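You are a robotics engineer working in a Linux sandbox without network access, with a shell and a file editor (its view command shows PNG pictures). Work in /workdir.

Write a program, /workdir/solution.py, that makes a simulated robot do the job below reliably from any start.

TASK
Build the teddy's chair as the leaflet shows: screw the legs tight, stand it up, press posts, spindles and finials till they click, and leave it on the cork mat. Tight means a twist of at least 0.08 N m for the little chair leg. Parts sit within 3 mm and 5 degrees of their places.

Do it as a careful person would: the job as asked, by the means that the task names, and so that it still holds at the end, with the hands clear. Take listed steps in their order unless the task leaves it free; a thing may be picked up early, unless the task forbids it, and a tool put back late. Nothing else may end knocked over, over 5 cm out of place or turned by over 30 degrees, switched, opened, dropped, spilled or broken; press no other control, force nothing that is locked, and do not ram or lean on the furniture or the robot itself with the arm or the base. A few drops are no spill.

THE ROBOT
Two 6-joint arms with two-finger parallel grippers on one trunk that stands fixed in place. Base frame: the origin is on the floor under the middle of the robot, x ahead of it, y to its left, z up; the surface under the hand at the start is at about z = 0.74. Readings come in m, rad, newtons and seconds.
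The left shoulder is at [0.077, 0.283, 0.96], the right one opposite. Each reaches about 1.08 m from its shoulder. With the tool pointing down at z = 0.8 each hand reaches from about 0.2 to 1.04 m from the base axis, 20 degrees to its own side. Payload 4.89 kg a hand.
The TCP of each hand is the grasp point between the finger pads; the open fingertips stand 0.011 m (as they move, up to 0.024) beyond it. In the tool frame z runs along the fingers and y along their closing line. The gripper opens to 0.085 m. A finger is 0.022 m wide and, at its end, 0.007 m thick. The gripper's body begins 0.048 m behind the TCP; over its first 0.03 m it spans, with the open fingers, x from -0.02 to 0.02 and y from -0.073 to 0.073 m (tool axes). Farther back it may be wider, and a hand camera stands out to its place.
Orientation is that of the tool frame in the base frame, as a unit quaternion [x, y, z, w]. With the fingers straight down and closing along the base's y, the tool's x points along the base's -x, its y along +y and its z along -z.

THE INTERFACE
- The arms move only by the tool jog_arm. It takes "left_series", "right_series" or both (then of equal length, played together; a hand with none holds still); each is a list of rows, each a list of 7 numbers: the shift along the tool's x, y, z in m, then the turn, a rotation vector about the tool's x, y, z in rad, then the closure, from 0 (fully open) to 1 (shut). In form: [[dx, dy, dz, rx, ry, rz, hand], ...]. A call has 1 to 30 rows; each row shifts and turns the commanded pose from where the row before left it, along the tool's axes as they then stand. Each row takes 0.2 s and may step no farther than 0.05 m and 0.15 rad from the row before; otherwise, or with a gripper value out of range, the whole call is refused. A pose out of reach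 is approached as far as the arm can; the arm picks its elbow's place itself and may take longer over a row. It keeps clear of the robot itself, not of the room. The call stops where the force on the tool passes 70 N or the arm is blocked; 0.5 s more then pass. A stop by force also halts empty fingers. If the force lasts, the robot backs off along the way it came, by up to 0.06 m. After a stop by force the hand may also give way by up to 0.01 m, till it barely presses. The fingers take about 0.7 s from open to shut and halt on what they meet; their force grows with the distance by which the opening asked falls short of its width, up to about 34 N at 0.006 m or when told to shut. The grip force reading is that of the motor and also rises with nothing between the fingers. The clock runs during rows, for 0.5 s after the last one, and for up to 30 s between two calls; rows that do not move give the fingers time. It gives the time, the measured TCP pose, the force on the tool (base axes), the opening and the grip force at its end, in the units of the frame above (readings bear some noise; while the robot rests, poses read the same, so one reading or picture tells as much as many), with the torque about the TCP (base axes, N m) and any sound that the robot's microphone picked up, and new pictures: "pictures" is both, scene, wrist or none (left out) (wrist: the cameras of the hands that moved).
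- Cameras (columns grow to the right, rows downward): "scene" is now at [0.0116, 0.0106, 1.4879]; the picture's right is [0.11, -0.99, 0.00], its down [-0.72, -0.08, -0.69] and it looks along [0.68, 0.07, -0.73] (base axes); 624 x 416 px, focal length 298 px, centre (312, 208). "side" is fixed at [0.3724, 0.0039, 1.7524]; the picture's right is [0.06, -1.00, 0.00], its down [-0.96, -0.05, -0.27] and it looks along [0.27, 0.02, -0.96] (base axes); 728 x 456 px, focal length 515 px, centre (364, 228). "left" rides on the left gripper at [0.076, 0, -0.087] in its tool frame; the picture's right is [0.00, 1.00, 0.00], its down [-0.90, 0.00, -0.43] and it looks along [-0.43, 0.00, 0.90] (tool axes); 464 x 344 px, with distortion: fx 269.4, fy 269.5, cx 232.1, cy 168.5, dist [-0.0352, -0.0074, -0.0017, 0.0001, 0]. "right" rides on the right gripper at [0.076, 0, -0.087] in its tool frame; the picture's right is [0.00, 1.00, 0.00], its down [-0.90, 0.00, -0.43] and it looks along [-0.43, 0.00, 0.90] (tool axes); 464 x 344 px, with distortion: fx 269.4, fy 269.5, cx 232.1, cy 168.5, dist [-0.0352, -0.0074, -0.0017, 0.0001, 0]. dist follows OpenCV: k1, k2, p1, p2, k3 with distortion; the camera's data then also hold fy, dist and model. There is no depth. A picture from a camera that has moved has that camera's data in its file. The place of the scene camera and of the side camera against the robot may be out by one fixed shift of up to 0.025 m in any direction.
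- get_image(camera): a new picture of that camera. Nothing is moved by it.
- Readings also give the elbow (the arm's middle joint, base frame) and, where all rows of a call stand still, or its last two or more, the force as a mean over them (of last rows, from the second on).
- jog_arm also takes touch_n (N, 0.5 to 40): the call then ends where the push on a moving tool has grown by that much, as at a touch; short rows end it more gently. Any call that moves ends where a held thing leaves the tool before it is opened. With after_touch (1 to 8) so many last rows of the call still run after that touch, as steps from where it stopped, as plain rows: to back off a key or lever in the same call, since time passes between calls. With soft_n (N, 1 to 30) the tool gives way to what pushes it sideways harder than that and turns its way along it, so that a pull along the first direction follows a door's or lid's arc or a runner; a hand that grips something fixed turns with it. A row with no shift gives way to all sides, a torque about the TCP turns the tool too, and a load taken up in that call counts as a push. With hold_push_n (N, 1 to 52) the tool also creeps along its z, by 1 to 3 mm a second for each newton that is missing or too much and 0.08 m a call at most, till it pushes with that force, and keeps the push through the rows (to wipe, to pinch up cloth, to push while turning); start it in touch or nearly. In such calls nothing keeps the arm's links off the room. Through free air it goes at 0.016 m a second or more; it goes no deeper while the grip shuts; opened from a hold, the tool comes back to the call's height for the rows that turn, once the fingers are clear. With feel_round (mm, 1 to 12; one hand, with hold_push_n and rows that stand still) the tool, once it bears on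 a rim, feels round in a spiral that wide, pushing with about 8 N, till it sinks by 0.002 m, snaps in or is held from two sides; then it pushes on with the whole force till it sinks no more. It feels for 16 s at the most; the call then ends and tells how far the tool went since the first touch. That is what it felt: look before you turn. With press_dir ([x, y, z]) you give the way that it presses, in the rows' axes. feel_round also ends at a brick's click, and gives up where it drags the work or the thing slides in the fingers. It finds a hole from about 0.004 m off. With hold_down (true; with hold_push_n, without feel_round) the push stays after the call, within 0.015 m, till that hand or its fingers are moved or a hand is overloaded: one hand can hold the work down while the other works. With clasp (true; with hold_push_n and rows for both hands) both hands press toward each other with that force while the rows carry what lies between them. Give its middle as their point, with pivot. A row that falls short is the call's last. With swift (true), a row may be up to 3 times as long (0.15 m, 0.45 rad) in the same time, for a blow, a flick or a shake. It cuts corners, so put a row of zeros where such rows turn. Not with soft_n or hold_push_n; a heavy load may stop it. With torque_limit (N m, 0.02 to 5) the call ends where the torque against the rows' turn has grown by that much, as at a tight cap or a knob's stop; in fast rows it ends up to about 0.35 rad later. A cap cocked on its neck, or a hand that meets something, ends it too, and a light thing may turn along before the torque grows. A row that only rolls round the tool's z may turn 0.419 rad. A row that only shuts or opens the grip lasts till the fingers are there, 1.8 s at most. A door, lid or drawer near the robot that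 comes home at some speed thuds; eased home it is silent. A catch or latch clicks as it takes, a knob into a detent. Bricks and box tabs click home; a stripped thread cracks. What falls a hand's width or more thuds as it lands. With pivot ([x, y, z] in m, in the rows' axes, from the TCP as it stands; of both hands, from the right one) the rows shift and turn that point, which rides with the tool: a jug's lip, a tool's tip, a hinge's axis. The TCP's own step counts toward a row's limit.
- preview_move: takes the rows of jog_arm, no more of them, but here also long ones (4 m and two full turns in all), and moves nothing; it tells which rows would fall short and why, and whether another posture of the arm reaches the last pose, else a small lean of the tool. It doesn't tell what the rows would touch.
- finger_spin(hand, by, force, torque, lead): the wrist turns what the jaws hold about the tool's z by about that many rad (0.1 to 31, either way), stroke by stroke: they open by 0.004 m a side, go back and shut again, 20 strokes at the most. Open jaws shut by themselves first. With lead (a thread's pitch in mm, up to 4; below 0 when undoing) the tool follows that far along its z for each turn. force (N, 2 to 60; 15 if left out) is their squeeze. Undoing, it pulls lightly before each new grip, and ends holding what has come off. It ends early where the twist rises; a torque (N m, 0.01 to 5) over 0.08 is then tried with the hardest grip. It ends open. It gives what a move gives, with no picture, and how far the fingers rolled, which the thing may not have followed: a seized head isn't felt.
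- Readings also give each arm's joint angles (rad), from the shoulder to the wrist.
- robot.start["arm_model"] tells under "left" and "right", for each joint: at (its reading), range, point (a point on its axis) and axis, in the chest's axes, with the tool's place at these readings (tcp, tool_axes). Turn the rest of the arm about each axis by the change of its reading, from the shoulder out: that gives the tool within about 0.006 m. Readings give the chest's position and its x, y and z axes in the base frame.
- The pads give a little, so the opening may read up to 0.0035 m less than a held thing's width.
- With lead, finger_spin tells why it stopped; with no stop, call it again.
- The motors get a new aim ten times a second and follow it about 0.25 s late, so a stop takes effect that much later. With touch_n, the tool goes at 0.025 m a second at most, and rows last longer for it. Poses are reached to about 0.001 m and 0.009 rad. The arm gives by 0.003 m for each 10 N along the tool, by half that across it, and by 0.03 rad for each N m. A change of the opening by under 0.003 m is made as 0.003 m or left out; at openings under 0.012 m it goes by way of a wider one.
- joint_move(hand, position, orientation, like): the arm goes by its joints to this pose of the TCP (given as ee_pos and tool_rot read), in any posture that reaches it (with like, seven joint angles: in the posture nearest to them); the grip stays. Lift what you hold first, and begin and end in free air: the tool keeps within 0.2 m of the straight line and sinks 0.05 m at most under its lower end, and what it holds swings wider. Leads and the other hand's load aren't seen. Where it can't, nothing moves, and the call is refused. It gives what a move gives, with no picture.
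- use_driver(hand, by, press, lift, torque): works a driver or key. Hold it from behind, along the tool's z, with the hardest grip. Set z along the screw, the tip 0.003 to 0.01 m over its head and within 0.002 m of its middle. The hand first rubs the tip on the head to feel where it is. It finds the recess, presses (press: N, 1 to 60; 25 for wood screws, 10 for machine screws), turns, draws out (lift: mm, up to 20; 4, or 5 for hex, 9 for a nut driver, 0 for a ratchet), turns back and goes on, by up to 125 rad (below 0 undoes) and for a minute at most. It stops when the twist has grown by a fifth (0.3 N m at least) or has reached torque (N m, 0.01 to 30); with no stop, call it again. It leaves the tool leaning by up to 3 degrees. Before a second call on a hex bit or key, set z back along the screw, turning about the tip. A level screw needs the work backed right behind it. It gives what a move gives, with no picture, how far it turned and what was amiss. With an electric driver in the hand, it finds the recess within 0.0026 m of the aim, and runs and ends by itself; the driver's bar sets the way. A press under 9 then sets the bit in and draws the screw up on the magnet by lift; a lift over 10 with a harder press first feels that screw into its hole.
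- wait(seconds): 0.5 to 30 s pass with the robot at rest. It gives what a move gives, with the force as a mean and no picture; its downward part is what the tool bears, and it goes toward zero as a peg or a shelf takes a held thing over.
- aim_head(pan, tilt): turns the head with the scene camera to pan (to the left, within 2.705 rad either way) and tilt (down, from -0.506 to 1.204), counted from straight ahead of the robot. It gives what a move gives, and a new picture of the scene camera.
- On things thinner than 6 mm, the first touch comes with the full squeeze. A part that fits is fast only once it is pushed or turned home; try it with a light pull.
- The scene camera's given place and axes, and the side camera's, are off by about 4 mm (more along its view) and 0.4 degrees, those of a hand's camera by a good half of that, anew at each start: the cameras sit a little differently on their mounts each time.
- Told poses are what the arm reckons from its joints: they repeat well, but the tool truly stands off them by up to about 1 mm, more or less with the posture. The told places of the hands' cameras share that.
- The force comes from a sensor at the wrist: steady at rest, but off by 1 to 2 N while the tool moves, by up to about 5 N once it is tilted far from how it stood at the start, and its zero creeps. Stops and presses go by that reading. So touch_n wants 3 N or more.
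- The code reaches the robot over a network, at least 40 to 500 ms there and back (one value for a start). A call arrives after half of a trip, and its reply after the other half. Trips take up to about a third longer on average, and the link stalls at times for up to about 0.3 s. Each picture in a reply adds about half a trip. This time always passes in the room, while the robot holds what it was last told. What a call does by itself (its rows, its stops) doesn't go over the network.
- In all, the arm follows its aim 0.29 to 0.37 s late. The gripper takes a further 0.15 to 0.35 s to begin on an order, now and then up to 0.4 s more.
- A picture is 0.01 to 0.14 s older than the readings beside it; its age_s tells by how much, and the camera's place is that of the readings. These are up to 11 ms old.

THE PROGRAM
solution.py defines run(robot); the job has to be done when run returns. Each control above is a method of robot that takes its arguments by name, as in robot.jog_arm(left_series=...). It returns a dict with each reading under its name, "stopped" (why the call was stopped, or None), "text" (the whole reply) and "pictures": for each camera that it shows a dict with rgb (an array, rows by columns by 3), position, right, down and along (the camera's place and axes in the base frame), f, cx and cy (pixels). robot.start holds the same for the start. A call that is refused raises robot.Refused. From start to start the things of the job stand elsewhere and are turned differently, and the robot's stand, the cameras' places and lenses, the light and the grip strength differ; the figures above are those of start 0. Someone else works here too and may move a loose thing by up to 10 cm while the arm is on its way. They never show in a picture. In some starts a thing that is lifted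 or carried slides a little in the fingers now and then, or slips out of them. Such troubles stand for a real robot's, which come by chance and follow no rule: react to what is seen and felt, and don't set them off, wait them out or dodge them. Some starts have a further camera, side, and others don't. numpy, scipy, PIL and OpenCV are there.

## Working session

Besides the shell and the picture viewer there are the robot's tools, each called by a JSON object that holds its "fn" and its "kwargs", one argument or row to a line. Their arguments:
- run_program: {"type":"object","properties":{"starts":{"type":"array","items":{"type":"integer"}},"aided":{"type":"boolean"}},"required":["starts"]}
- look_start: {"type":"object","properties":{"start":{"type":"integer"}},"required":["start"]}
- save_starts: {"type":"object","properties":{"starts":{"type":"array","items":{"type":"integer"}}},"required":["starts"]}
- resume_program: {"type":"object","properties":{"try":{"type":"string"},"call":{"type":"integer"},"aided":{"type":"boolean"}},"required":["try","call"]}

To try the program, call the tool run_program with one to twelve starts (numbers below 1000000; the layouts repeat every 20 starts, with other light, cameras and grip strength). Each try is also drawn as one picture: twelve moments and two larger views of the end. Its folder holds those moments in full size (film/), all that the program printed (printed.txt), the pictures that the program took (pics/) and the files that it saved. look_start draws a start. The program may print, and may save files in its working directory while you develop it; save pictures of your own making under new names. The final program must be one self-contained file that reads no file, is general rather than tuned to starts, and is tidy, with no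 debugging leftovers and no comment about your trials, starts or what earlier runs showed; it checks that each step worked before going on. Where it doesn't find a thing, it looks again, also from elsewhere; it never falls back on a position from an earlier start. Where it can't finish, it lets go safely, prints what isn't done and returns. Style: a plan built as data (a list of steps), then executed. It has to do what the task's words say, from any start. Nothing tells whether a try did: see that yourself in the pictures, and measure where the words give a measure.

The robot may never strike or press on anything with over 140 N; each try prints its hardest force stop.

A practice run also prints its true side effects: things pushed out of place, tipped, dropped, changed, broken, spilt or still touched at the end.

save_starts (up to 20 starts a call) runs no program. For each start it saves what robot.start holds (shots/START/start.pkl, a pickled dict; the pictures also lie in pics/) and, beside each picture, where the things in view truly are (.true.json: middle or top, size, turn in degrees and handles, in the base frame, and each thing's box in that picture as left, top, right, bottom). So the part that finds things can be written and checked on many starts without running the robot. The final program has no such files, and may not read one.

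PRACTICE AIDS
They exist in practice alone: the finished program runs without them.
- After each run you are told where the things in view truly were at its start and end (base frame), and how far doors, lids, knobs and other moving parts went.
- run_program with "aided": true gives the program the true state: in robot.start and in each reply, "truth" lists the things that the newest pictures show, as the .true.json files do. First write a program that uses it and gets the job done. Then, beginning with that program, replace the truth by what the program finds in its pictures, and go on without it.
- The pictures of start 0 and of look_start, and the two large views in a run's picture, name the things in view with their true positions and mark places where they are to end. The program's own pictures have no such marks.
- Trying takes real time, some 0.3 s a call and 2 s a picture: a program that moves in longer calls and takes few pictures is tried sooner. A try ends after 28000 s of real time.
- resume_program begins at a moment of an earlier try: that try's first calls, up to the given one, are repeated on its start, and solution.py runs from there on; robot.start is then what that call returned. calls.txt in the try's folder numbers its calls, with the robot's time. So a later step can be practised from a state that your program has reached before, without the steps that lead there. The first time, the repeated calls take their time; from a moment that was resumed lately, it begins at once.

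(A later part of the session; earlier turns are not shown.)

{"fn": "run_program", "kwargs": {
  "starts": [45,48,51,52,33,36,38,41,54,56],
  "aided": true
}}

```text
start 45: the program ran to its end; ended at 1672 s after 758 calls; force stops 0; side effects: none; picture: runs/048_start45/film.png
truly, at the start (base frame, m): cork mat top [0.766, 0.034, 0.744], turned -111.0 degrees; little chair seat middle [0.766, 0.034, 0.753], turned 69.0 degrees; armrest middle [0.769, 0.294, 0.773], turned -74.0 degrees; armrest middle [0.659, 0.354, 0.773], turned 16.0 degrees; top rail middle [0.63, -0.305, 0.777], turned -90.0 degrees; little chair leg middle [0.774, 0.423, 0.818], turned -74.0 degrees; little chair leg middle [0.792, 0.361, 0.818], turned -74.0 degrees; little chair leg middle [0.712, 0.405, 0.818], turned -74.0 degrees; little chair leg middle [0.729, 0.343, 0.818], turned -74.0 degrees; back post middle [0.81, -0.245, 0.824], turned -90.0 degrees; back post middle [0.81, -0.365, 0.824], turned -90.0 degrees; short arm post middle [0.695, -0.245, 0.789], turned -90.0 degrees; short arm post middle [0.695, -0.365, 0.789], turned -90.0 degrees; back spindle middle [0.753, -0.245, 0.821], turned -90.0 degrees; back spindle middle [0.78, -0.305, 0.821], turned -90.0 degrees; back spindle middle [0.753, -0.365, 0.821], turned -90.0 degrees
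truly, at the end (base frame, m): cork mat top [0.767, 0.034, 0.744], turned -111.0 degrees; little chair seat middle [0.739, 0.012, 0.878], turned 72.0 degrees; armrest middle [0.753, 0.077, 0.952], turned 72.0 degrees; armrest middle [0.712, -0.048, 0.952], turned 72.0 degrees; top rail middle [0.685, 0.031, 1.029], turned 71.0 degrees; little chair leg middle [0.715, 0.071, 0.811], turned -114.0 degrees; little chair leg middle [0.764, -0.047, 0.811], turned -117.0 degrees; little chair leg middle [0.684, -0.02, 0.811], turned -116.0 degrees; little chair leg middle [0.794, 0.044, 0.811], turned -115.0 degrees; back post middle [0.705, 0.093, 0.951], turned -108.0 degrees; back post middle [0.664, -0.032, 0.951], turned -109.0 degrees; short arm post middle [0.793, 0.064, 0.916], turned 162.0 degrees; short arm post middle [0.752, -0.062, 0.916], turned 130.0 degrees; back spindle middle [0.694, 0.061, 0.949], turned -19.0 degrees; back spindle middle [0.674, 0.0, 0.949], turned -18.0 degrees; back spindle middle [0.684, 0.03, 0.949], turned 76.0 degrees
screw in part 1 (leg): the leg did not go in
press in part 8 (short post): DEV drop
press in part 12 (spindle): DEV drop
press in part 16 (finial): DEV drop
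The chair is built and stands on the mat.

start 48: the program ran to its end; ended at 2701 s after 1219 calls; force stops 0; side effects: none; picture: runs/048_start48/film.png
truly, at the start (base frame, m): cork mat top [0.744, -0.089, 0.744], turned -73.0 degrees; little chair seat middle [0.744, -0.089, 0.753], turned 107.0 degrees; armrest middle [0.778, 0.192, 0.773], turned -98.0 degrees; armrest middle [0.7, 0.292, 0.773], turned -8.0 degrees; top rail middle [0.63, -0.405, 0.777], turned -90.0 degrees; little chair leg middle [0.834, 0.309, 0.818], turned -98.0 degrees; little chair leg middle [0.825, 0.244, 0.818], turned -98.0 degrees; little chair leg middle [0.769, 0.317, 0.818], turned -98.0 degrees; little chair leg middle [0.761, 0.253, 0.818], turned -98.0 degrees; back post middle [0.81, -0.345, 0.824], turned -90.0 degrees; back post middle [0.81, -0.465, 0.824], turned -90.0 degrees; short arm post middle [0.695, -0.345, 0.789], turned -90.0 degrees; short arm post middle [0.695, -0.465, 0.789], turned -90.0 degrees; back spindle middle [0.753, -0.345, 0.821], turned -90.0 degrees; back spindle middle [0.78, -0.405, 0.821], turned -90.0 degrees; back spindle middle [0.753, -0.465, 0.821], turned -90.0 degrees
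truly, at the end (base frame, m): cork mat top [0.745, -0.088, 0.744], turned -73.0 degrees; little chair seat middle [0.733, -0.074, 0.878], turned 55.0 degrees; armrest middle [0.766, -0.016, 0.952], turned 55.0 degrees; armrest middle [0.691, -0.125, 0.952], turned 55.0 degrees; top rail middle [0.676, -0.111, 0.974], turned 28.0 degrees; little chair leg middle [0.726, -0.01, 0.811], turned -131.0 degrees; little chair leg middle [0.74, -0.137, 0.811], turned -133.0 degrees; little chair leg middle [0.671, -0.089, 0.811], turned -134.0 degrees; little chair leg middle [0.795, -0.059, 0.811], turned -133.0 degrees; back post middle [0.724, 0.013, 0.951], turned -127.0 degrees; back post middle [0.648, -0.095, 0.951], turned -125.0 degrees; short arm post middle [0.8, -0.04, 0.916], turned 145.0 degrees; short arm post middle [0.724, -0.148, 0.916], turned -35.0 degrees; back spindle middle [0.704, -0.014, 0.949], turned 146.0 degrees; back spindle middle [0.667, -0.067, 0.949], turned -35.0 degrees; back spindle middle [0.686, -0.041, 0.949], turned -35.0 degrees
press in part 5 (back post): DEV drop
press in part 11 (spindle): DEV drop
press in part 11 (spindle): the spindle is not to be found
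press in part 11 (spindle): the left arm does not get to [0.86 0.21 1.08]: it bears on something
press in part 11 (spindle): the left hand lost what it held
put on part 14 (top rail): DEV drop
put on part 14 (top rail): the top rail is not to be found
put on part 14 (top rail): the top rail is not to be found
put on part 14 (top rail): the top rail is not to be found
put on part 14 (top rail): the top rail is not to be found
put on part 14 (top rail): the top rail is not to be found
put on part 14 (top rail): the top rail is not to be found
put on part 14 (top rail): the top rail is not to be found
put on part 14 (top rail): the top rail is not to be found
put on part 14 (top rail): the top rail is not to be found
put on part 14 (top rail): the top rail is not to be found
put on part 14 (top rail): the top rail is not to be found
put on part 14 (top rail): the top rail is not to be found
put on part 14 (top rail): the top rail is not to be found
put on part 14 (top rail): the top rail is not to be found
Not done: put on part 14 (top rail); press in part 15 (finial); press in part 16 (finial); look the chair over

start 51: the program ran to its end; ended at 2767 s after 1103 calls; force stops 0; side effects: none; picture: runs/048_start51/film.png
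truly, at the start (base frame, m): cork mat top [0.66, -0.006, 0.744], turned -111.0 degrees; little chair seat middle [0.66, -0.006, 0.753], turned 69.0 degrees; armrest middle [0.751, 0.299, 0.773], turned -80.0 degrees; armrest middle [0.647, 0.37, 0.773], turned 10.0 degrees; top rail middle [0.58, -0.305, 0.777], turned -90.0 degrees; little chair leg middle [0.769, 0.427, 0.818], turned -80.0 degrees; little chair leg middle [0.78, 0.363, 0.818], turned -80.0 degrees; little chair leg middle [0.705, 0.416, 0.818], turned -80.0 degrees; little chair leg middle [0.716, 0.352, 0.818], turned -80.0 degrees; back post middle [0.76, -0.245, 0.824], turned -90.0 degrees; back post middle [0.76, -0.365, 0.824], turned -90.0 degrees; short arm post middle [0.645, -0.245, 0.789], turned -90.0 degrees; short arm post middle [0.645, -0.365, 0.789], turned -90.0 degrees; back spindle middle [0.703, -0.245, 0.821], turned -90.0 degrees; back spindle middle [0.73, -0.305, 0.821], turned -90.0 degrees; back spindle middle [0.703, -0.365, 0.821], turned -90.0 degrees
truly, at the end (base frame, m): cork mat top [0.663, -0.006, 0.744], turned -111.0 degrees; little chair seat middle [0.66, -0.005, 0.878], turned 71.0 degrees; armrest middle [0.674, 0.06, 0.952], turned 71.0 degrees; armrest middle [0.631, -0.065, 0.952], turned 71.0 degrees; top rail middle [0.605, 0.014, 1.029], turned 71.0 degrees; little chair leg middle [0.636, 0.054, 0.811], turned -122.0 degrees; little chair leg middle [0.684, -0.064, 0.811], turned -118.0 degrees; little chair leg middle [0.604, -0.036, 0.811], turned -113.0 degrees; little chair leg middle [0.715, 0.027, 0.811], turned -118.0 degrees; back post middle [0.626, 0.077, 0.951], turned -109.0 degrees; back post middle [0.583, -0.048, 0.951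], turned -109.0 degrees; short arm post middle [0.714, 0.046, 0.916], turned -109.0 degrees; short arm post middle [0.671, -0.079, 0.916], turned -19.0 degrees; back spindle middle [0.615, 0.045, 0.949], turned -19.0 degrees; back spindle middle [0.594, -0.016, 0.949], turned -51.0 degrees; back spindle middle [0.605, 0.014, 0.949], turned -20.0 degrees
press in part 6 (back post): the back post did not click
press in part 7 (short post): DEV drop
press in part 7 (short post): the short post is not to be found
press in part 7 (short post): the short post is not to be found
press in part 7 (short post): the short post is not to be found
press in part 7 (short post): the short post is not to be found
press in part 13 (spindle): DEV drop
press in part 15 (finial): DEV drop
The chair is built and stands on the mat.

start 52: the program ran to its end; ended at 2844 s after 1134 calls; force stops 14, the hardest at 106 N; side effects: none; picture: runs/048_start52/film.png
truly, at the start (base frame, m): cork mat top [0.644, 0.027, 0.744], turned -107.0 degrees; little chair seat middle [0.644, 0.027, 0.753], turned 73.0 degrees; armrest middle [0.754, 0.288, 0.773], turned -69.0 degrees; armrest middle [0.639, 0.339, 0.773], turned 21.0 degrees; top rail middle [0.58, -0.305, 0.777], turned -90.0 degrees; little chair leg middle [0.748, 0.418, 0.818], turned -69.0 degrees; little chair leg middle [0.771, 0.357, 0.818], turned -69.0 degrees; little chair leg middle [0.687, 0.395, 0.818], turned -69.0 degrees; little chair leg middle [0.71, 0.334, 0.818], turned -69.0 degrees; back post middle [0.76, -0.245, 0.824], turned -90.0 degrees; back post middle [0.76, -0.365, 0.824], turned -90.0 degrees; short arm post middle [0.645, -0.245, 0.789], turned -90.0 degrees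; short arm post middle [0.645, -0.365, 0.789], turned -90.0 degrees; back spindle middle [0.703, -0.245, 0.821], turned -90.0 degrees; back spindle middle [0.73, -0.305, 0.821], turned -90.0 degrees; back spindle middle [0.703, -0.365, 0.821], turned -90.0 degrees
truly, at the end (base frame, m): cork mat top [0.646, 0.028, 0.744], turned -107.0 degrees; little chair seat middle [0.665, -0.038, 0.829], turned 100.0 degrees; armrest middle [0.669, -0.095, 0.91], turned 100.0 degrees; armrest middle [0.674, -0.126, 0.781], turned 100.0 degrees; top rail middle [0.731, -0.452, 0.757], turned -156.0 degrees; little chair leg middle [0.61, 0.03, 0.859], turned -119.0 degrees; little chair leg middle [0.697, 0.022, 0.766], turned -117.0 degrees; little chair leg middle [0.614, 0.008, 0.766], turned -105.0 degrees; little chair leg middle [0.693, 0.045, 0.859], turned -103.0 degrees; back post middle [0.617, -0.102, 0.91], turned -79.0 degrees; back post middle [0.623, -0.133, 0.782], turned -81.0 degrees; short arm post middle [0.703, -0.053, 0.902], turned -170.0 degrees; short arm post middle [0.708, -0.084, 0.773], turned 10.0 degrees; back spindle middle [0.618, -0.108, 0.876], turned 10.0 degrees; back spindle middle [0.621, -0.123, 0.814], turned 10.0 degrees; back spindle middle [0.62, -0.116, 0.845], turned 10.0 degrees
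 one
put on part 14 (top rail): the right arm does not get to [ 0.66 -0.49  0.82]: stopped in row 22 (right hand): the force on the tool passed its limit at 102 N (the readings are from after the stop); the commanded pose is now the measured one
put on part 14 (top rail): the right arm does not get to [ 0.66 -0.49  0.82]: stopped in row 22 (right hand): the force on the tool passed its limit at 97 N (the readings are from after the stop); the commanded pose is now the measured one
put on part 14 (top rail): the right arm does not get to [ 0.66 -0.49  0.82]: stopped in row 14 (right hand): the force on the tool passed its limit at 78 N (the readings are from after the stop); the commanded pose is now the measured one
put on part 14 (top rail): the right arm does not get to [ 0.66 -0.49  0.82]: stopped in row 11 (right hand): the force on the tool passed its limit at 70 N (the readings are from after the stop); the commanded pose is now the measured one
put on part 14 (top rail): there is no room to put the top rail down
put on part 14 (top rail): there is no room to put the top rail down
put on part 14 (top rail): there is no room to put the top rail down
put on part 14 (top rail): there is no room to put the top rail down
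let go: the right arm does not get to [ 0.66 -0.49  0.82]: stopped in row 22 (right hand): the force on the tool passed its limit at 98 N (the readings are from after the stop); the commanded pose is now the measured one
let go: the right arm does not get to [ 0.66 -0.49  0.82]: stopped in row 16 (right hand): the force on the tool passed its limit at 79 N (the readings are from after the stop); the commanded pose is now the measured one
let go: the right arm does not get to [ 0.66 -0.49  0.82]: stopped in row 22 (right hand): the force on the tool passed its limit at 100 N (the readings are from after the stop); the commanded pose is now the measured one
let go: the right arm does not get to [ 0.66 -0.49  0.82]: stopped in row 15 (right hand): the force on the tool passed its limit at 75 N (the readings are from after the stop); the commanded pose is now the measured one
let go: the right arm does not get to [ 0.66 -0.49  0.82]: stopped in row 14 (right hand): the force on the tool passed its limit at 70 N (the readings are from after the stop); the commanded pose is now the measured one
let go: the right hand lost what it held
Not done: put on part 14 (top rail); press in part 15 (finial); press in part 16 (finial); look the chair over

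start 33: the program ran to its end; ended at 2016 s after 842 calls; force stops 0; side effects: none; picture: runs/048_start33/film.png
truly, at the start (base frame, m): cork mat top [0.759, 0.011, 0.744], turned -71.0 degrees; little chair seat middle [0.759, 0.011, 0.753], turned 109.0 degrees; armrest middle [0.792, 0.262, 0.773], turned -102.0 degrees; armrest middle [0.722, 0.367, 0.773], turned -12.0 degrees; top rail middle [0.63, -0.355, 0.777], turned -90.0 degrees; little chair leg middle [0.856, 0.374, 0.818], turned -102.0 degrees; little chair leg middle [0.843, 0.311, 0.818], turned -102.0 degrees; little chair leg middle [0.793, 0.388, 0.818], turned -102.0 degrees; little chair leg middle [0.779, 0.324, 0.818], turned -102.0 degrees; back post middle [0.81, -0.295, 0.824], turned -90.0 degrees; back post middle [0.81, -0.415, 0.824], turned -90.0 degrees; short arm post middle [0.695, -0.295, 0.789], turned -90.0 degrees; short arm post middle [0.695, -0.415, 0.789], turned -90.0 degrees; back spindle middle [0.753, -0.295, 0.821], turned -90.0 degrees; back spindle middle [0.78, -0.355, 0.821], turned -90.0 degrees; back spindle middle [0.753, -0.415, 0.821], turned -90.0 degrees
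truly, at the end (base frame, m): cork mat top [0.761, 0.011, 0.744], turned -71.0 degrees; little chair seat middle [0.744, 0.017, 0.878], turned 96.0 degrees; armrest middle [0.73, 0.082, 0.952], turned 96.0 degrees; armrest middle [0.743, -0.048, 0.952], turned 96.0 degrees; top rail middle [0.686, 0.011, 1.029], turned 96.0 degrees; little chair leg middle [0.697, 0.061, 0.811], turned -91.0 degrees; little chair leg middle [0.791, -0.026, 0.811], turned -94.0 degrees; little chair leg middle [0.707, -0.035, 0.811], turned -92.0 degrees; little chair leg middle [0.781, 0.069, 0.811], turned -94.0 degrees; back post middle [0.68, 0.077, 0.951], turned -84.0 degrees; back post middle [0.693, -0.054, 0.951], turned 36.0 degrees; short arm post middle [0.772, 0.087, 0.916], turned -174.0 degrees; short arm post middle [0.786, -0.045, 0.916], turned 6.0 degrees; back spindle middle [0.683, 0.043, 0.949], turned 6.0 degrees; back spindle middle [0.69, -0.02, 0.949], turned 33.0 degrees; back spindle middle [0.686, 0.012, 0.949], turned 7.0 degrees
press in part 6 (back post): DEV drop
put on part 9 (armrest): the armrest does not sit well in the hand
put on part 9 (armrest): the armrest does not sit well in the hand
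press in part 13 (spindle): DEV drop
press in part 13 (spindle): the spindle did not go in
put on part 14 (top rail): DEV drop
press in part 16 (finial): the finial did not go in
press in part 16 (finial): the finial did not go in
The chair is built and stands on the mat.

start 36: the program ran to its end; ended at 3614 s after 1423 calls; force stops 0; side effects: wc spindle1 on the floor; picture: runs/048_start36/film.png
truly, at the start (base frame, m): cork mat top [0.663, -0.054, 0.744], turned -104.0 degrees; little chair seat middle [0.663, -0.054, 0.753], turned 76.0 degrees; armrest middle [0.728, 0.207, 0.773], turned -100.0 degrees; armrest middle [0.655, 0.31, 0.773], turned -10.0 degrees; top rail middle [0.58, -0.405, 0.777], turned -90.0 degrees; little chair leg middle [0.788, 0.322, 0.818], turned -100.0 degrees; little chair leg middle [0.777, 0.258, 0.818], turned -100.0 degrees; little chair leg middle [0.724, 0.333, 0.818], turned -100.0 degrees; little chair leg middle [0.713, 0.269, 0.818], turned -100.0 degrees; back post middle [0.76, -0.345, 0.824], turned -90.0 degrees; back post middle [0.76, -0.465, 0.824], turned -90.0 degrees; short arm post middle [0.645, -0.345, 0.789], turned -90.0 degrees; short arm post middle [0.645, -0.465, 0.789], turned -90.0 degrees; back spindle middle [0.703, -0.345, 0.821], turned -90.0 degrees; back spindle middle [0.73, -0.405, 0.821], turned -90.0 degrees; back spindle middle [0.703, -0.465, 0.821], turned -90.0 degrees
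truly, at the end (base frame, m): cork mat top [0.665, -0.053, 0.744], turned -104.0 degrees; little chair seat middle [0.662, -0.055, 0.878], turned 75.0 degrees; armrest middle [0.672, 0.011, 0.952], turned -105.0 degrees; armrest middle [0.64, -0.117, 0.952], turned 76.0 degrees; top rail middle [0.58, -0.405, 0.777], turned -90.0 degrees; little chair leg middle [0.633, 0.002, 0.811], turned -113.0 degrees; little chair leg middle [0.69, -0.112, 0.811], turned -110.0 degrees; little chair leg middle [0.609, -0.091, 0.811], turned -110.0 degrees; little chair leg middle [0.714, -0.019, 0.811], turned -109.0 degrees; back post middle [0.622, 0.023, 0.951], turned -105.0 degrees; back post middle [0.589, -0.105, 0.951], turned -105.0 degrees; short arm post middle [0.712, 0.0, 0.916], turned 165.0 degrees; short arm post middle [0.679, -0.128, 0.916], turned -15.0 degrees; back spindle middle [0.614, -0.01, 0.949], turned -15.0 degrees; back spindle middle [0.321, -0.264, 0.006], turned -43.0 degrees; back spindle middle [0.606, -0.041, 0.949], turned -14.0 degrees
put on part 10 (armrest): DEV drop
press in part 13 (spindle): DEV drop
press in part 13 (spindle): the spindle is not to be found
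press in part 13 (spindle): the spindle is not to be found
press in part 13 (spindle): the hand did not get a good hold of the spindle
press in part 13 (spindle): the spindle lies where no hand gets at it
press in part 13 (spindle): the spindle lies where no hand gets at it
press in part 13 (spindle): the spindle lies where no hand gets at it
press in part 13 (spindle): the spindle lies where no hand gets at it
press in part 13 (spindle): the spindle lies where no hand gets at it
press in part 13 (spindle): the spindle lies where no hand gets at it
press in part 13 (spindle): the spindle is not to be found
press in part 13 (spindle): the spindle is not to be found
press in part 13 (spindle): the spindle is not to be found
press in part 13 (spindle): the spindle is not to be found
press in part 13 (spindle): the spindle is not to be found
Not done: press in part 13 (spindle); put on part 14 (top rail); press in part 15 (finial); press in part 16 (finial); look the chair over

start 38: the program ran to its end; ended at 1876 s after 661 calls; force stops 0; side effects: none; picture: runs/048_start38/film.png
truly, at the start (base frame, m): cork mat top [0.766, -0.062, 0.744], turned -115.0 degrees; little chair seat middle [0.766, -0.062, 0.753], turned 65.0 degrees; armrest middle [0.748, 0.217, 0.773], turned -120.0 degrees; armrest middle [0.715, 0.339, 0.773], turned -30.0 degrees; top rail middle [0.63, -0.405, 0.777], turned -90.0 degrees; little chair leg middle [0.845, 0.303, 0.818], turned -120.0 degrees; little chair leg middle [0.812, 0.247, 0.818], turned -120.0 degrees; little chair leg middle [0.789, 0.336, 0.818], turned -120.0 degrees; little chair leg middle [0.756, 0.28, 0.818], turned -120.0 degrees; back post middle [0.81, -0.345, 0.824], turned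 -90.0 degrees; back post middle [0.81, -0.465, 0.824], turned -90.0 degrees; short arm post middle [0.695, -0.345, 0.789], turned -90.0 degrees; short arm post middle [0.695, -0.465, 0.789], turned -90.0 degrees; back spindle middle [0.753, -0.345, 0.821], turned -90.0 degrees; back spindle middle [0.78, -0.405, 0.821], turned -90.0 degrees; back spindle middle [0.753, -0.465, 0.821], turned -90.0 degrees
truly, at the end (base frame, m): cork mat top [0.766, -0.062, 0.744], turned -115.0 degrees; little chair seat middle [0.74, 0.005, 0.824], turned 41.0 degrees; armrest middle [0.748, 0.217, 0.773], turned -120.0 degrees; armrest middle [0.715, 0.339, 0.773], turned -30.0 degrees; top rail middle [0.63, -0.405, 0.777], turned -90.0 degrees; little chair leg middle [0.812, -0.005, 0.767], turned -141.0 degrees; little chair leg middle [0.753, -0.084, 0.848], turned -141.0 degrees; little chair leg middle [0.74, -0.068, 0.767], turned -141.0 degrees; little chair leg middle [0.825, -0.02, 0.848], turned -141.0 degrees; back post middle [0.826, 0.458, 0.816], turned -121.0 degrees; back post middle [0.81, -0.465, 0.824], turned -90.0 degrees; short arm post middle [0.695, -0.345, 0.789], turned -90.0 degrees; short arm post middle [0.695, -0.465, 0.789], turned -90.0 degrees; back spindle middle [0.753, -0.345, 0.821], turned -90.0 degrees; back spindle middle [0.78, -0.405, 0.821], turned -90.0 degrees; back spindle middle [0.753, -0.465, 0.821], turned -90.0 degrees
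press in part 5 (back post): DEV drop
press in part 5 (back post): the seat is not to be seen
press in part 5 (back post): the seat is not to be seen
press in part 5 (back post): the seat is not to be seen
press in part 5 (back post): the seat is not to be seen
press in part 5 (back post): the seat is not to be seen
press in part 5 (back post): the seat is not to be seen
press in part 5 (back post): the seat is not to be seen
press in part 5 (back post): the seat is not to be seen
press in part 5 (back post): the seat is not to be seen
press in part 5 (back post): the seat is not to be seen
press in part 5 (back post): the seat is not to be seen
press in part 5 (back post): the seat is not to be seen
press in part 5 (back post): the seat is not to be seen
press in part 5 (back post): the seat is not to be seen
Not done: press in part 5 (back post); press in part 6 (back post); press in part 7 (short post); press in part 8 (short post); put on part 9 (armrest); put on part 10 (armrest); press in part 11 (spindle); press in part 12 (spindle); press in part 13 (spindle); put on part 14 (top rail); press in part 15 (finial); press in part 16 (finial); look the chair over

start 41: the program ran to its end; ended at 3653 s after 1328 calls; force stops 0; side effects: none; picture: runs/048_start41/film.png
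truly, at the start (base frame, m): cork mat top [0.69, -0.131, 0.744], turned -79.0 degrees; little chair seat middle [0.69, -0.131, 0.753], turned 101.0 degrees; armrest middle [0.765, 0.148, 0.773], turned -95.0 degrees; armrest middle [0.683, 0.244, 0.773], turned -5.0 degrees; top rail middle [0.63, -0.455, 0.777], turned -90.0 degrees; little chair leg middle [0.816, 0.268, 0.818], turned -95.0 degrees; little chair leg middle [0.81, 0.203, 0.818], turned -95.0 degrees; little chair leg middle [0.751, 0.273, 0.818], turned -95.0 degrees; little chair leg middle [0.745, 0.209, 0.818], turned -95.0 degrees; back post middle [0.81, -0.395, 0.824], turned -90.0 degrees; back post middle [0.81, -0.515, 0.824], turned -90.0 degrees; short arm post middle [0.695, -0.395, 0.789], turned -90.0 degrees; short arm post middle [0.695, -0.515, 0.789], turned -90.0 degrees; back spindle middle [0.753, -0.395, 0.821], turned -90.0 degrees; back spindle middle [0.78, -0.455, 0.821], turned -90.0 degrees; back spindle middle [0.753, -0.515, 0.821], turned -90.0 degrees
truly, at the end (base frame, m): cork mat top [0.69, -0.131, 0.744], turned -79.0 degrees; little chair seat middle [0.68, -0.113, 0.878], turned 52.0 degrees; armrest middle [0.716, -0.058, 0.952], turned 52.0 degrees; armrest middle [0.63, -0.166, 0.958], turned 45.0 degrees; top rail middle [0.63, -0.455, 0.777], turned -90.0 degrees; little chair leg middle [0.677, -0.049, 0.811], turned -46.0 degrees; little chair leg middle [0.684, -0.177, 0.811], turned -138.0 degrees; little chair leg middle [0.618, -0.125, 0.811], turned -136.0 degrees; little chair leg middle [0.743, -0.101, 0.811], turned -136.0 degrees; back post middle [0.675, -0.025, 0.951], turned -128.0 degrees; back post middle [0.594, -0.13, 0.951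], turned -127.0 degrees; short arm post middle [0.748, -0.082, 0.916], turned -41.0 degrees; short arm post middle [0.668, -0.187, 0.916], turned -38.0 degrees; back spindle middle [0.654, -0.052, 0.949], turned -127.0 degrees; back spindle middle [0.698, 0.029, 0.748], turned -2.0 degrees; back spindle middle [0.634, -0.078, 0.949], turned 52.0 degrees
screw in part 4 (leg): the leg did not go in
screw in part 4 (leg): the leg has swung round in the fingers
press in part 7 (short post): DEV drop
press in part 11 (spindle): DEV drop
press in part 11 (spindle): the spindle did not go in
press in part 12 (spindle): the right hand lost what it held
press in part 13 (spindle): the seat is not seen well enough
press in part 13 (spindle): the seat is not seen well enough
press in part 13 (spindle): the seat is not seen well enough
press in part 13 (spindle): the seat is not seen well enough
press in part 13 (spindle): the seat is not seen well enough
press in part 13 (spindle): the seat is not seen well enough
press in part 13 (spindle): the seat is not seen well enough
press in part 13 (spindle): the seat is not seen well enough
press in part 13 (spindle): the seat is not seen well enough
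press in part 13 (spindle): the seat is not seen well enough
press in part 13 (spindle): the seat is not seen well enough
press in part 13 (spindle): the seat is not seen well enough
press in part 13 (spindle): the seat is not seen well enough
press in part 13 (spindle): the seat is not seen well enough
press in part 13 (spindle): the right hand lost what it held
Not done: press in part 13 (spindle); put on part 14 (top rail); press in part 15 (finial); press in part 16 (finial); look the chair over

start 54: the program ran to its end; ended at 2399 s after 935 calls; force stops 0; side effects: none; picture: runs/048_start54/film.png
truly, at the start (base frame, m): cork mat top [0.642, -0.025, 0.744], turned -75.0 degrees; little chair seat middle [0.642, -0.025, 0.753], turned 105.0 degrees; armrest middle [0.747, 0.238, 0.773], turned -72.0 degrees; armrest middle [0.634, 0.294, 0.773], turned 18.0 degrees; top rail middle [0.58, -0.355, 0.777], turned -90.0 degrees; little chair leg middle [0.746, 0.367, 0.818], turned -72.0 degrees; little chair leg middle [0.766, 0.306, 0.818], turned -72.0 degrees; little chair leg middle [0.684, 0.347, 0.818], turned -72.0 degrees; little chair leg middle [0.705, 0.285, 0.818], turned -72.0 degrees; back post middle [0.76, -0.295, 0.824], turned -90.0 degrees; back post middle [0.76, -0.415, 0.824], turned -90.0 degrees; short arm post middle [0.645, -0.295, 0.789], turned -90.0 degrees; short arm post middle [0.645, -0.415, 0.789], turned -90.0 degrees; back spindle middle [0.703, -0.295, 0.821], turned -90.0 degrees; back spindle middle [0.73, -0.355, 0.821], turned -90.0 degrees; back spindle middle [0.703, -0.415, 0.821], turned -90.0 degrees
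truly, at the end (base frame, m): cork mat top [0.646, -0.022, 0.744], turned -75.0 degrees; little chair seat middle [0.642, -0.015, 0.878], turned 97.0 degrees; armrest middle [0.627, 0.05, 0.952], turned 97.0 degrees; armrest middle [0.642, -0.081, 0.952], turned 97.0 degrees; top rail middle [0.584, -0.022, 1.029], turned -83.0 degrees; little chair leg middle [0.594, 0.027, 0.811], turned -93.0 degrees; little chair leg middle [0.689, -0.058, 0.811], turned -91.0 degrees; little chair leg middle [0.605, -0.068, 0.811], turned 129.0 degrees; little chair leg middle [0.678, 0.037, 0.811], turned -87.0 degrees; back post middle [0.576, 0.043, 0.951], turned -83.0 degrees; back post middle [0.592, -0.088, 0.951], turned -83.0 degrees; short arm post middle [0.669, 0.054, 0.916], turned -173.0 degrees; short arm post middle [0.684, -0.077, 0.916], turned 7.0 degrees; back spindle middle [0.58, 0.01, 0.949], turned 7.0 degrees; back spindle middle [0.588, -0.054, 0.949], turned 6.0 degrees; back spindle middle [0.584, -0.022, 0.949], turned 7.0 degrees
screw in part 2 (leg): the left hand lost what it held
put on part 9 (armrest): DEV drop
put on part 9 (armrest): the armrest is not to be found
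press in part 13 (spindle): DEV drop
put on part 14 (top rail): DEV drop
put on part 14 (top rail): something is in the way of the top rail
The chair is built and stands on the mat.

start 56: the program ran to its end; ended at 1621 s after 747 calls; force stops 0; side effects: none; picture: runs/048_start56/film.png
truly, at the start (base frame, m): cork mat top [0.663, -0.054, 0.744], turned -104.0 degrees; little chair seat middle [0.663, -0.054, 0.753], turned 76.0 degrees; armrest middle [0.728, 0.207, 0.773], turned -100.0 degrees; armrest middle [0.655, 0.31, 0.773], turned -10.0 degrees; top rail middle [0.58, -0.405, 0.777], turned -90.0 degrees; little chair leg middle [0.788, 0.322, 0.818], turned -100.0 degrees; little chair leg middle [0.777, 0.258, 0.818], turned -100.0 degrees; little chair leg middle [0.724, 0.333, 0.818], turned -100.0 degrees; little chair leg middle [0.713, 0.269, 0.818], turned -100.0 degrees; back post middle [0.76, -0.345, 0.824], turned -90.0 degrees; back post middle [0.76, -0.465, 0.824], turned -90.0 degrees; short arm post middle [0.645, -0.345, 0.789], turned -90.0 degrees; short arm post middle [0.645, -0.465, 0.789], turned -90.0 degrees; back spindle middle [0.703, -0.345, 0.821], turned -90.0 degrees; back spindle middle [0.73, -0.405, 0.821], turned -90.0 degrees; back spindle middle [0.703, -0.465, 0.821], turned -90.0 degrees
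truly, at the end (base frame, m): cork mat top [0.665, -0.055, 0.744], turned -104.0 degrees; little chair seat middle [0.661, -0.056, 0.878], turned 75.0 degrees; armrest middle [0.672, 0.01, 0.952], turned 76.0 degrees; armrest middle [0.638, -0.119, 0.952], turned 75.0 degrees; top rail middle [0.605, -0.041, 1.029], turned 75.0 degrees; little chair leg middle [0.633, 0.001, 0.811], turned -115.0 degrees; little chair leg middle [0.689, -0.113, 0.811], turned -112.0 degrees; little chair leg middle [0.608, -0.092, 0.811], turned -113.0 degrees; little chair leg middle [0.714, -0.021, 0.811], turned -114.0 degrees; back post middle [0.622, 0.022, 0.951], turned -105.0 degrees; back post middle [0.588, -0.105, 0.951], turned -105.0 degrees; short arm post middle [0.712, -0.001, 0.916], turned 172.0 degrees; short arm post middle [0.678, -0.129, 0.916], turned -15.0 degrees; back spindle middle [0.613, -0.01, 0.949], turned -14.0 degrees; back spindle middle [0.597, -0.072, 0.949], turned -15.0 degrees; back spindle middle [0.605, -0.041, 0.949], turned -103.0 degrees
press in part 7 (short post): DEV drop
press in part 11 (spindle): DEV drop
press in part 12 (spindle): the spindle did not go in
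press in part 15 (finial): DEV drop
press in part 15 (finial): the finial is not to be found
The chair is built and stands on the mat.
```

```bash
cd /workdir; f=runs/048_start38/log.txt; n=$(grep -n INJECT $f | head -1 | cut -d: -f1); sed -n "$n,\$p" $f | grep -v "freely\| lead " | cut -c1-250 | head -32
```

```text
#256 t=577.3 INJECT 4 0.6511046123293077 18
#257 t=582.6 TEXT heard: thud
press in part 5 (back post): DEV drop
#259 t=585.6 TROUBLE
    TRUE [('mat', [766, -62, 744], -115.0, None), ('seat', [760, -30, 878], 58.0, 0), ('armrest', [748, 217, 773], -120.0, 0), ('armrest', [715, 339, 773], -30.0, 0), ('rail', [630, -405, 777], -90.0, 0), ('leg', [749, 33, 811], -130.0, 0), ('leg', [
#265 t=593.0 seat 0.96 0.95 [760.  -30.4 887. ] mm, yaw 148.59, tilt 0.00 [ 0.09 -0.03  0.  ]
#291 t=637.9 suspects [(0.93, array([874.,  -7., 754.])), (0.82, array([871.,   0., 764.])), (0.58, array([ 967., -212.,  788.])), (0.21, array([ 807., -343.,  821.])), (0.37, array([745.,  57., 959.])), (0.31, array([676., -55., 957.]))]
    TRUELOST 4 {'name': 'back post', 'centre': [0.875, -0.007, 0.753], 'size': [0.016, 0.016, 0.151], 'yaw': 160.0, 'tilt': 90, 'foot_top_z': [0.744, 0.761]}
#297 t=677.0 closely left Fit(frame=[853.3 -67.8 752.4] mm, yaw 70.44, tilt 90.40, share=0.8839285714285714, shares=array([0.88]))
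    TRUEPART [(array([0.24, 0.52, 1.04]), 160.0, 90)] mine [874.76  -7.52 751.96] [ 0.33  0.94 -0.01] 90
#297 t=677.0 grasp 8.7 left lean 15 [ -5.37 -15.1  122.3 ] [ 0.32  0.91 -0.26] [0. 0. 0.] (-97.8261694529393, 0.013695244923735639)
#301 t=688.5 grip 0.0116 [-0.22  0.38 -0.38]
#308 t=710.3 examined [0.82] [ 1.91 -0.14  0.37] 0.9969099979289777
    TRUEPART [(array([ 0.15,  0.35, -0.11]), 112.0, 79)] mine [ 747.85  296.65 1001.11] [0.96 0.19 0.2 ] 79
#312 t=718.0 taken 0.0164 [-3.2  1.8  2.4] [ 3.9  0.4 -0.5]
#320 t=735.7 examined [0.77] [-0.22 -0.15  0.43] 0.7072389840278506
    TRUEPART [(array([ 0.09, -0.17, -0.47]), 180.0, 45)] mine [ 743.91  313.17 1015.47] [0.01 0.71 0.7 ] 45
#326 t=747.2 taken 0.0116 [ 2.7  0.1 -0.4] [-2.9  2.5  2.7]
#329 t=754.5 carry 16 [1038, 1000, 962, 924, 924, 927, 930, 931, 931, 913, 926, 964, 1002, 1040, 1040, 1040] 0
#331 t=760.3 seat 0.22 0.3 [766.9 -20.2 887. ] mm, yaw 146.51, tilt 0.00 [ -0.63 -12.32   0.  ]
#333 t=762.8 find seat [(0.35, 0.38), (0.25, 0.33), (0.35, 0.62), (0.39, 0.59), (0.37, 0.49), (0.31, 0.44), (0.37, 0.62), (0.38, 0.63)] [736.7 -38.9 886.5] mm, yaw 65.77, tilt 0.00 [760.  -30.4 887. ] mm, yaw 148.59, tilt 0.00
#335 t=777.0 find seat [(0.36, 0.47), (0.3, 0.68), (0.4, 0.42), (0.23, 0.45), (0.37, 0.66), (0.33, 0.72), (0.44, 0.48), (0.3, 0.38)] [753.5 -12.8 885. ] mm, yaw -24.17, tilt 0.00 [760.  -30.4 887. ] mm, yaw 148.59, tilt 0.00
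#337 t=790.4 find seat [(0.38, 0.48), (0.38, 0.45), (0.29, 0.49), (0.32, 0.58), (0.35, 0.38), (0.38, 0.44), (0.33, 0.52), (0.32, 0.52)] [826.5 -48.6 888.1] mm, yaw 152.16, tilt 0.00 [760.  -30.4 887. ] mm, yaw 148.59, tilt 0.00
press in part 5 (back post): the seat is not to be seen
#337 t=790.4 TROUBLE
    TRUE [('mat', [766, -62, 744], -115.0, None), ('seat', [740, 5, 824], 41.0, 76), ('armrest', [748, 217, 773], -120.0, 0), ('armrest', [715, 339, 773], -30.0, 0), ('rail', [630, -405, 777], -90.0, 0), ('leg', [812, -5, 767], -141.0, 76), ('leg', [
#340 t=805.5 carry 10 [1059, 1040, 1040, 1040, 1040, 1040, 1040, 1040, 1040, 1040] 1
#342 t=809.5 seat 0.24 0.33 [768.4 -20.6 887. ] mm, yaw 145.46, tilt 0.00 [ -2.07 -12.74   0.  ]
#344 t=811.9 find seat [(0.34, 0.66), (0.25, 0.53), (0.35, 0.58), (0.33, 0.55), (0.38, 0.69), (0.31, 0.55), (0.38, 0.62), (0.39, 0.63)] [753.6 -41.3 886.3] mm, yaw 155.71, tilt 0.00 [760.  -30.4 887. ] mm, yaw 148.59, tilt 0.00
#346 t=827.1 find seat [(0.34, 0.66), (0.3, 0.68), (0.38, 0.52), (0.43, 0.63), (0.33, 0.46), (0.28, 0.65), (0.4, 0.6), (0.38, 0.68)] [742.7 -11.8 887.2] mm, yaw 65.97, tilt 0.00 [760.  -30.4 887. ] mm, yaw 148.59, tilt 0.00
#348 t=840.3 find seat [(0.36, 0.47), (0.34, 0.4), (0.26, 0.42), (0.36, 0.46), (0.33, 0.41), (0.36, 0.64), (0.27, 0.42), (0.38, 0.5)] [742.7 -60.9 888.3] mm, yaw 153.97, tilt 0.00 [760.  -30.4 887. ] mm, yaw 148.59, tilt 0.00
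press in part 5 (back post): the seat is not to be seen
```

```bash
cd /workdir; f=runs/048_start52/log.txt; n=$(grep -n "STEP 20" $f | head -1 | cut -d: -f1); sed -n "$n,\$p" $f | grep -v "freely\| lead " | cut -c1-250 | head -42
```

```text
#1009 t=2546.3 STEP 20 put on part 14 (top rail)
#1012 t=2555.8 tray 1.0 [ 0.13 -1.14  0.  ]
#1012 t=2555.8 part top rail 0.88 [0.53 0.07 0.  ] -0.03
#1015 t=2561.4 grip 0.018
#1016 t=2563.2 carry 20 [812, 798, 798, 798, 798, 797, 797, 820, 858, 896, 934, 972, 998, 1026, 1064, 1064, 1064, 1064, 1064, 1077] 0
#1016 t=2563.2 INJECT 13 0.8259701668958807 33
put on part 14 (top rail): DEV drop
#1020 t=2575.6 TROUBLE
    TRUE [('mat', [647, 27, 744], -107.0, None), ('seat', [650, 29, 878], 72.0, 0), ('armrest', [664, 95, 952], 72.0, 0), ('armrest', [623, -32, 952], 72.0, 0), ('rail', [608, 26, 971], -50.0, 94), ('leg', [625, 88, 811], -119.0, 0), ('leg', [676, -2
#1024 t=2580.7 carry 3 [1076, 1064, 1077] 0
#1026 t=2583.4 seat 0.49 0.34 [646.5  29.2 887. ] mm, yaw 161.55, tilt 0.00 [5.06 0.93 0.  ]
#1028 t=2587.1 find seat [(0.8, 0.74), (0.19, 0.78), (0.21, 0.35), (0.12, 0.18), (0.76, 0.7), (0.22, 0.2), (0.18, 0.26), (0.27, 0.32)] [650.3  29.  887.9] mm, yaw 161.52, tilt 0.00 [651.6  28.5 887. ] mm, yaw 162.20, tilt 0.00
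#1032 t=2612.5 stance 0.43 0.52 [650.8  29.3 887.5] mm, yaw 161.54, tilt 0.29 [-0. -0.  1.]
#1032 t=2612.5 carry 8 [1075, 1037, 1064, 1064, 1064, 1064, 1064, 1077] -4
#1034 t=2617.3 seat 0.35 0.35 [642.4  28.3 887. ] mm, yaw 160.97, tilt 0.00 [7.25 3.21 0.  ]
#1036 t=2620.8 find seat [(0.67, 0.94), (0.14, 0.57), (0.31, 0.23), (0.13, 0.29), (0.69, 0.81), (0.2, 0.89), (0.3, 0.23), (0.16, 0.33)] [652.4  25.5 886.7] mm, yaw 157.79, tilt 0.00 [650.3  29.  887. ] mm, yaw 161.52, tilt 0.00
#1040 t=2646.6 stance 0.45 0.56 [652.1  25.3 886.9] mm, yaw 157.61, tilt 0.30 [0.   0.01 1.  ]
put on part 14 (top rail): the seat is not seen well enough
#1040 t=2646.6 TROUBLE
    TRUE [('mat', [646, 27, 744], -107.0, None), ('seat', [647, 13, 883], 67.0, 6), ('armrest', [662, 70, 963], 67.0, 6), ('armrest', [612, -52, 950], 67.0, 5), ('rail', [661, -39, 993], 14.0, 89), ('leg', [629, 79, 821], -124.0, 6), ('leg', [669, -4
#1044 t=2652.6 carry 25 [1076, 1038, 1000, 978, 940, 914, 876, 838, 800, 798, 797, 797, 797, 797, 797, 797, 797, 797, 797, 797, 797, 797, 797, 785, 823] 0
put on part 14 (top rail): the right arm does not get to [ 0.66 -0.49  0.82]: stopped in row 13 (right hand): the force on the tool passed its limit at 81 N (the readings are from after the stop); the commanded pose is now the measured one
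#1045 t=2656.0 TROUBLE
    TRUE [('mat', [646, 28, 744], -107.0, None), ('seat', [665, -38, 829], 100.0, 76), ('armrest', [669, -95, 910], 100.0, 76), ('armrest', [674, -126, 781], 100.0, 76), ('rail', [662, -136, 908], 84.0, 92), ('leg', [610, 30, 859], -119.0, 76), ('leg
#1049 t=2662.6 carry 20 [1079, 1041, 1003, 965, 927, 889, 851, 813, 798, 797, 797, 797, 797, 797, 797, 797, 797, 777, 785, 823] 0
put on part 14 (top rail): the right arm does not get to [ 0.66 -0.49  0.82]: stopped in row 15 (right hand): the force on the tool passed its limit at 98 N (the readings are from after the stop); the commanded pose is now the measured one
#1050 t=2666.6 TROUBLE
    TRUE [('mat', [646, 28, 744], -107.0, None), ('seat', [665, -38, 829], 100.0, 76), ('armrest', [669, -95, 910], 100.0, 76), ('armrest', [674, -126, 781], 100.0, 76), ('rail', [665, -240, 844], 95.0, 92), ('leg', [610, 30, 859], -119.0, 76), ('leg
#1054 t=2674.2 carry 15 [1077, 1039, 1001, 963, 925, 887, 849, 811, 797, 797, 797, 797, 797, 797, 823] 0
put on part 14 (top rail): the right arm does not get to [ 0.66 -0.49  0.82]: stopped in row 14 (right hand): the force on the tool passed its limit at 70 N (the readings are from after the stop); the commanded pose is now the measured one
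#1055 t=2677.7 TROUBLE
    TRUE [('mat', [646, 28, 744], -107.0, None), ('seat', [665, -38, 829], 100.0, 76), ('armrest', [669, -95, 910], 100.0, 76), ('armrest', [674, -126, 781], 100.0, 76), ('rail', [663, -335, 844], 81.0, 93), ('leg', [610, 30, 859], -119.0, 76), ('leg
#1059 t=2685.3 carry 10 [1077, 1039, 1001, 963, 925, 887, 849, 811, 797, 823] 0
put on part 14 (top rail): the right arm does not get to [ 0.66 -0.49  0.82]: stopped in row 16 (right hand): the force on the tool passed its limit at 106 N (the readings are from after the stop); the commanded pose is now the measured one
#1060 t=2689.5 TROUBLE
    TRUE [('mat', [646, 28, 744], -107.0, None), ('seat', [665, -38, 829], 100.0, 76), ('armrest', [669, -95, 910], 100.0, 76), ('armrest', [674, -126, 781], 100.0, 76), ('rail', [665, -438, 824], 118.0, 95), ('leg', [610, 30, 859], -119.0, 76), ('le
#1064 t=2697.4 carry 5 [1077, 1039, 1001, 963, 925] 0
put on part 14 (top rail): the right arm does not get to [ 0.66 -0.49  0.82]: stopped in row 14 (right hand): the force on the tool passed its limit at 81 N (the readings are from after the stop); the commanded pose is now the measured one
#1065 t=2701.2 TROUBLE
    TRUE [('mat', [646, 28, 744], -107.0, None), ('seat', [665, -38, 829], 100.0, 76), ('armrest', [669, -95, 910], 100.0, 76), ('armrest', [674, -126, 781], 100.0, 76), ('rail', [662, -486, 824], -161.0, 94), ('leg', [610, 30, 859], -119.0, 76), ('l
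#1069 t=2709.0 carry 10 [1073, 1035, 997, 959, 921, 883, 845, 807, 797, 823] 0
put on part 14 (top rail): the right arm does not get to [ 0.66 -0.49  0.82]: stopped in row 22 (right hand): the force on the tool passed its limit at 102 N (the readings are from after the stop); the commanded pose is now the measured one
```

```bash
cd /workdir; ls; ls dev; wc -l dev/p*.py; ls runs | tail -15
```

```text
__pycache__
dev
dev_bak_022
dev_bak_023
dev_bak_026
dev_bak_028
dev_bak_048
pics
runs
shots
solution.py
start0
tmp
ba1.py
build.sh
cases.py
devtools.py
e1.py
e10.py
e11.py
e12.py
e13.py
e14.py
e15.py
e16.py
e17.py
e2.py
e3.py
e4.py
e5.py
e6.py
e7.py
e8.py
e9.py
ed.py
final.py
lib0.py
lint.py
mont.py
off.py
old
p1_vision.py
p2_arm.py
p3_parts.py
p4_bench.py
p4z_scan.py
p5_search.py
p5z_mover.py
p6_handling.py
p7_fitting.py
p8_job.py
profs.py
profs2.py
reach.py
show.sh
slides.py
t1.py
views.py
vis.py
   505 dev/p1_vision.py
   312 dev/p2_arm.py
   184 dev/p3_parts.py
   249 dev/p4_bench.py
   171 dev/p4z_scan.py
   127 dev/p5_search.py
   125 dev/p5z_mover.py
   414 dev/p6_handling.py
   226 dev/p7_fitting.py
   185 dev/p8_job.py
    14 dev/profs.py
     8 dev/profs2.py
  2520 total
043_start37
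044_start40
045_start40
046_start40
047_start40
048_start33
048_start36
048_start38
048_start41
048_start45
048_start48
048_start51
048_start52
048_start54
048_start56
```

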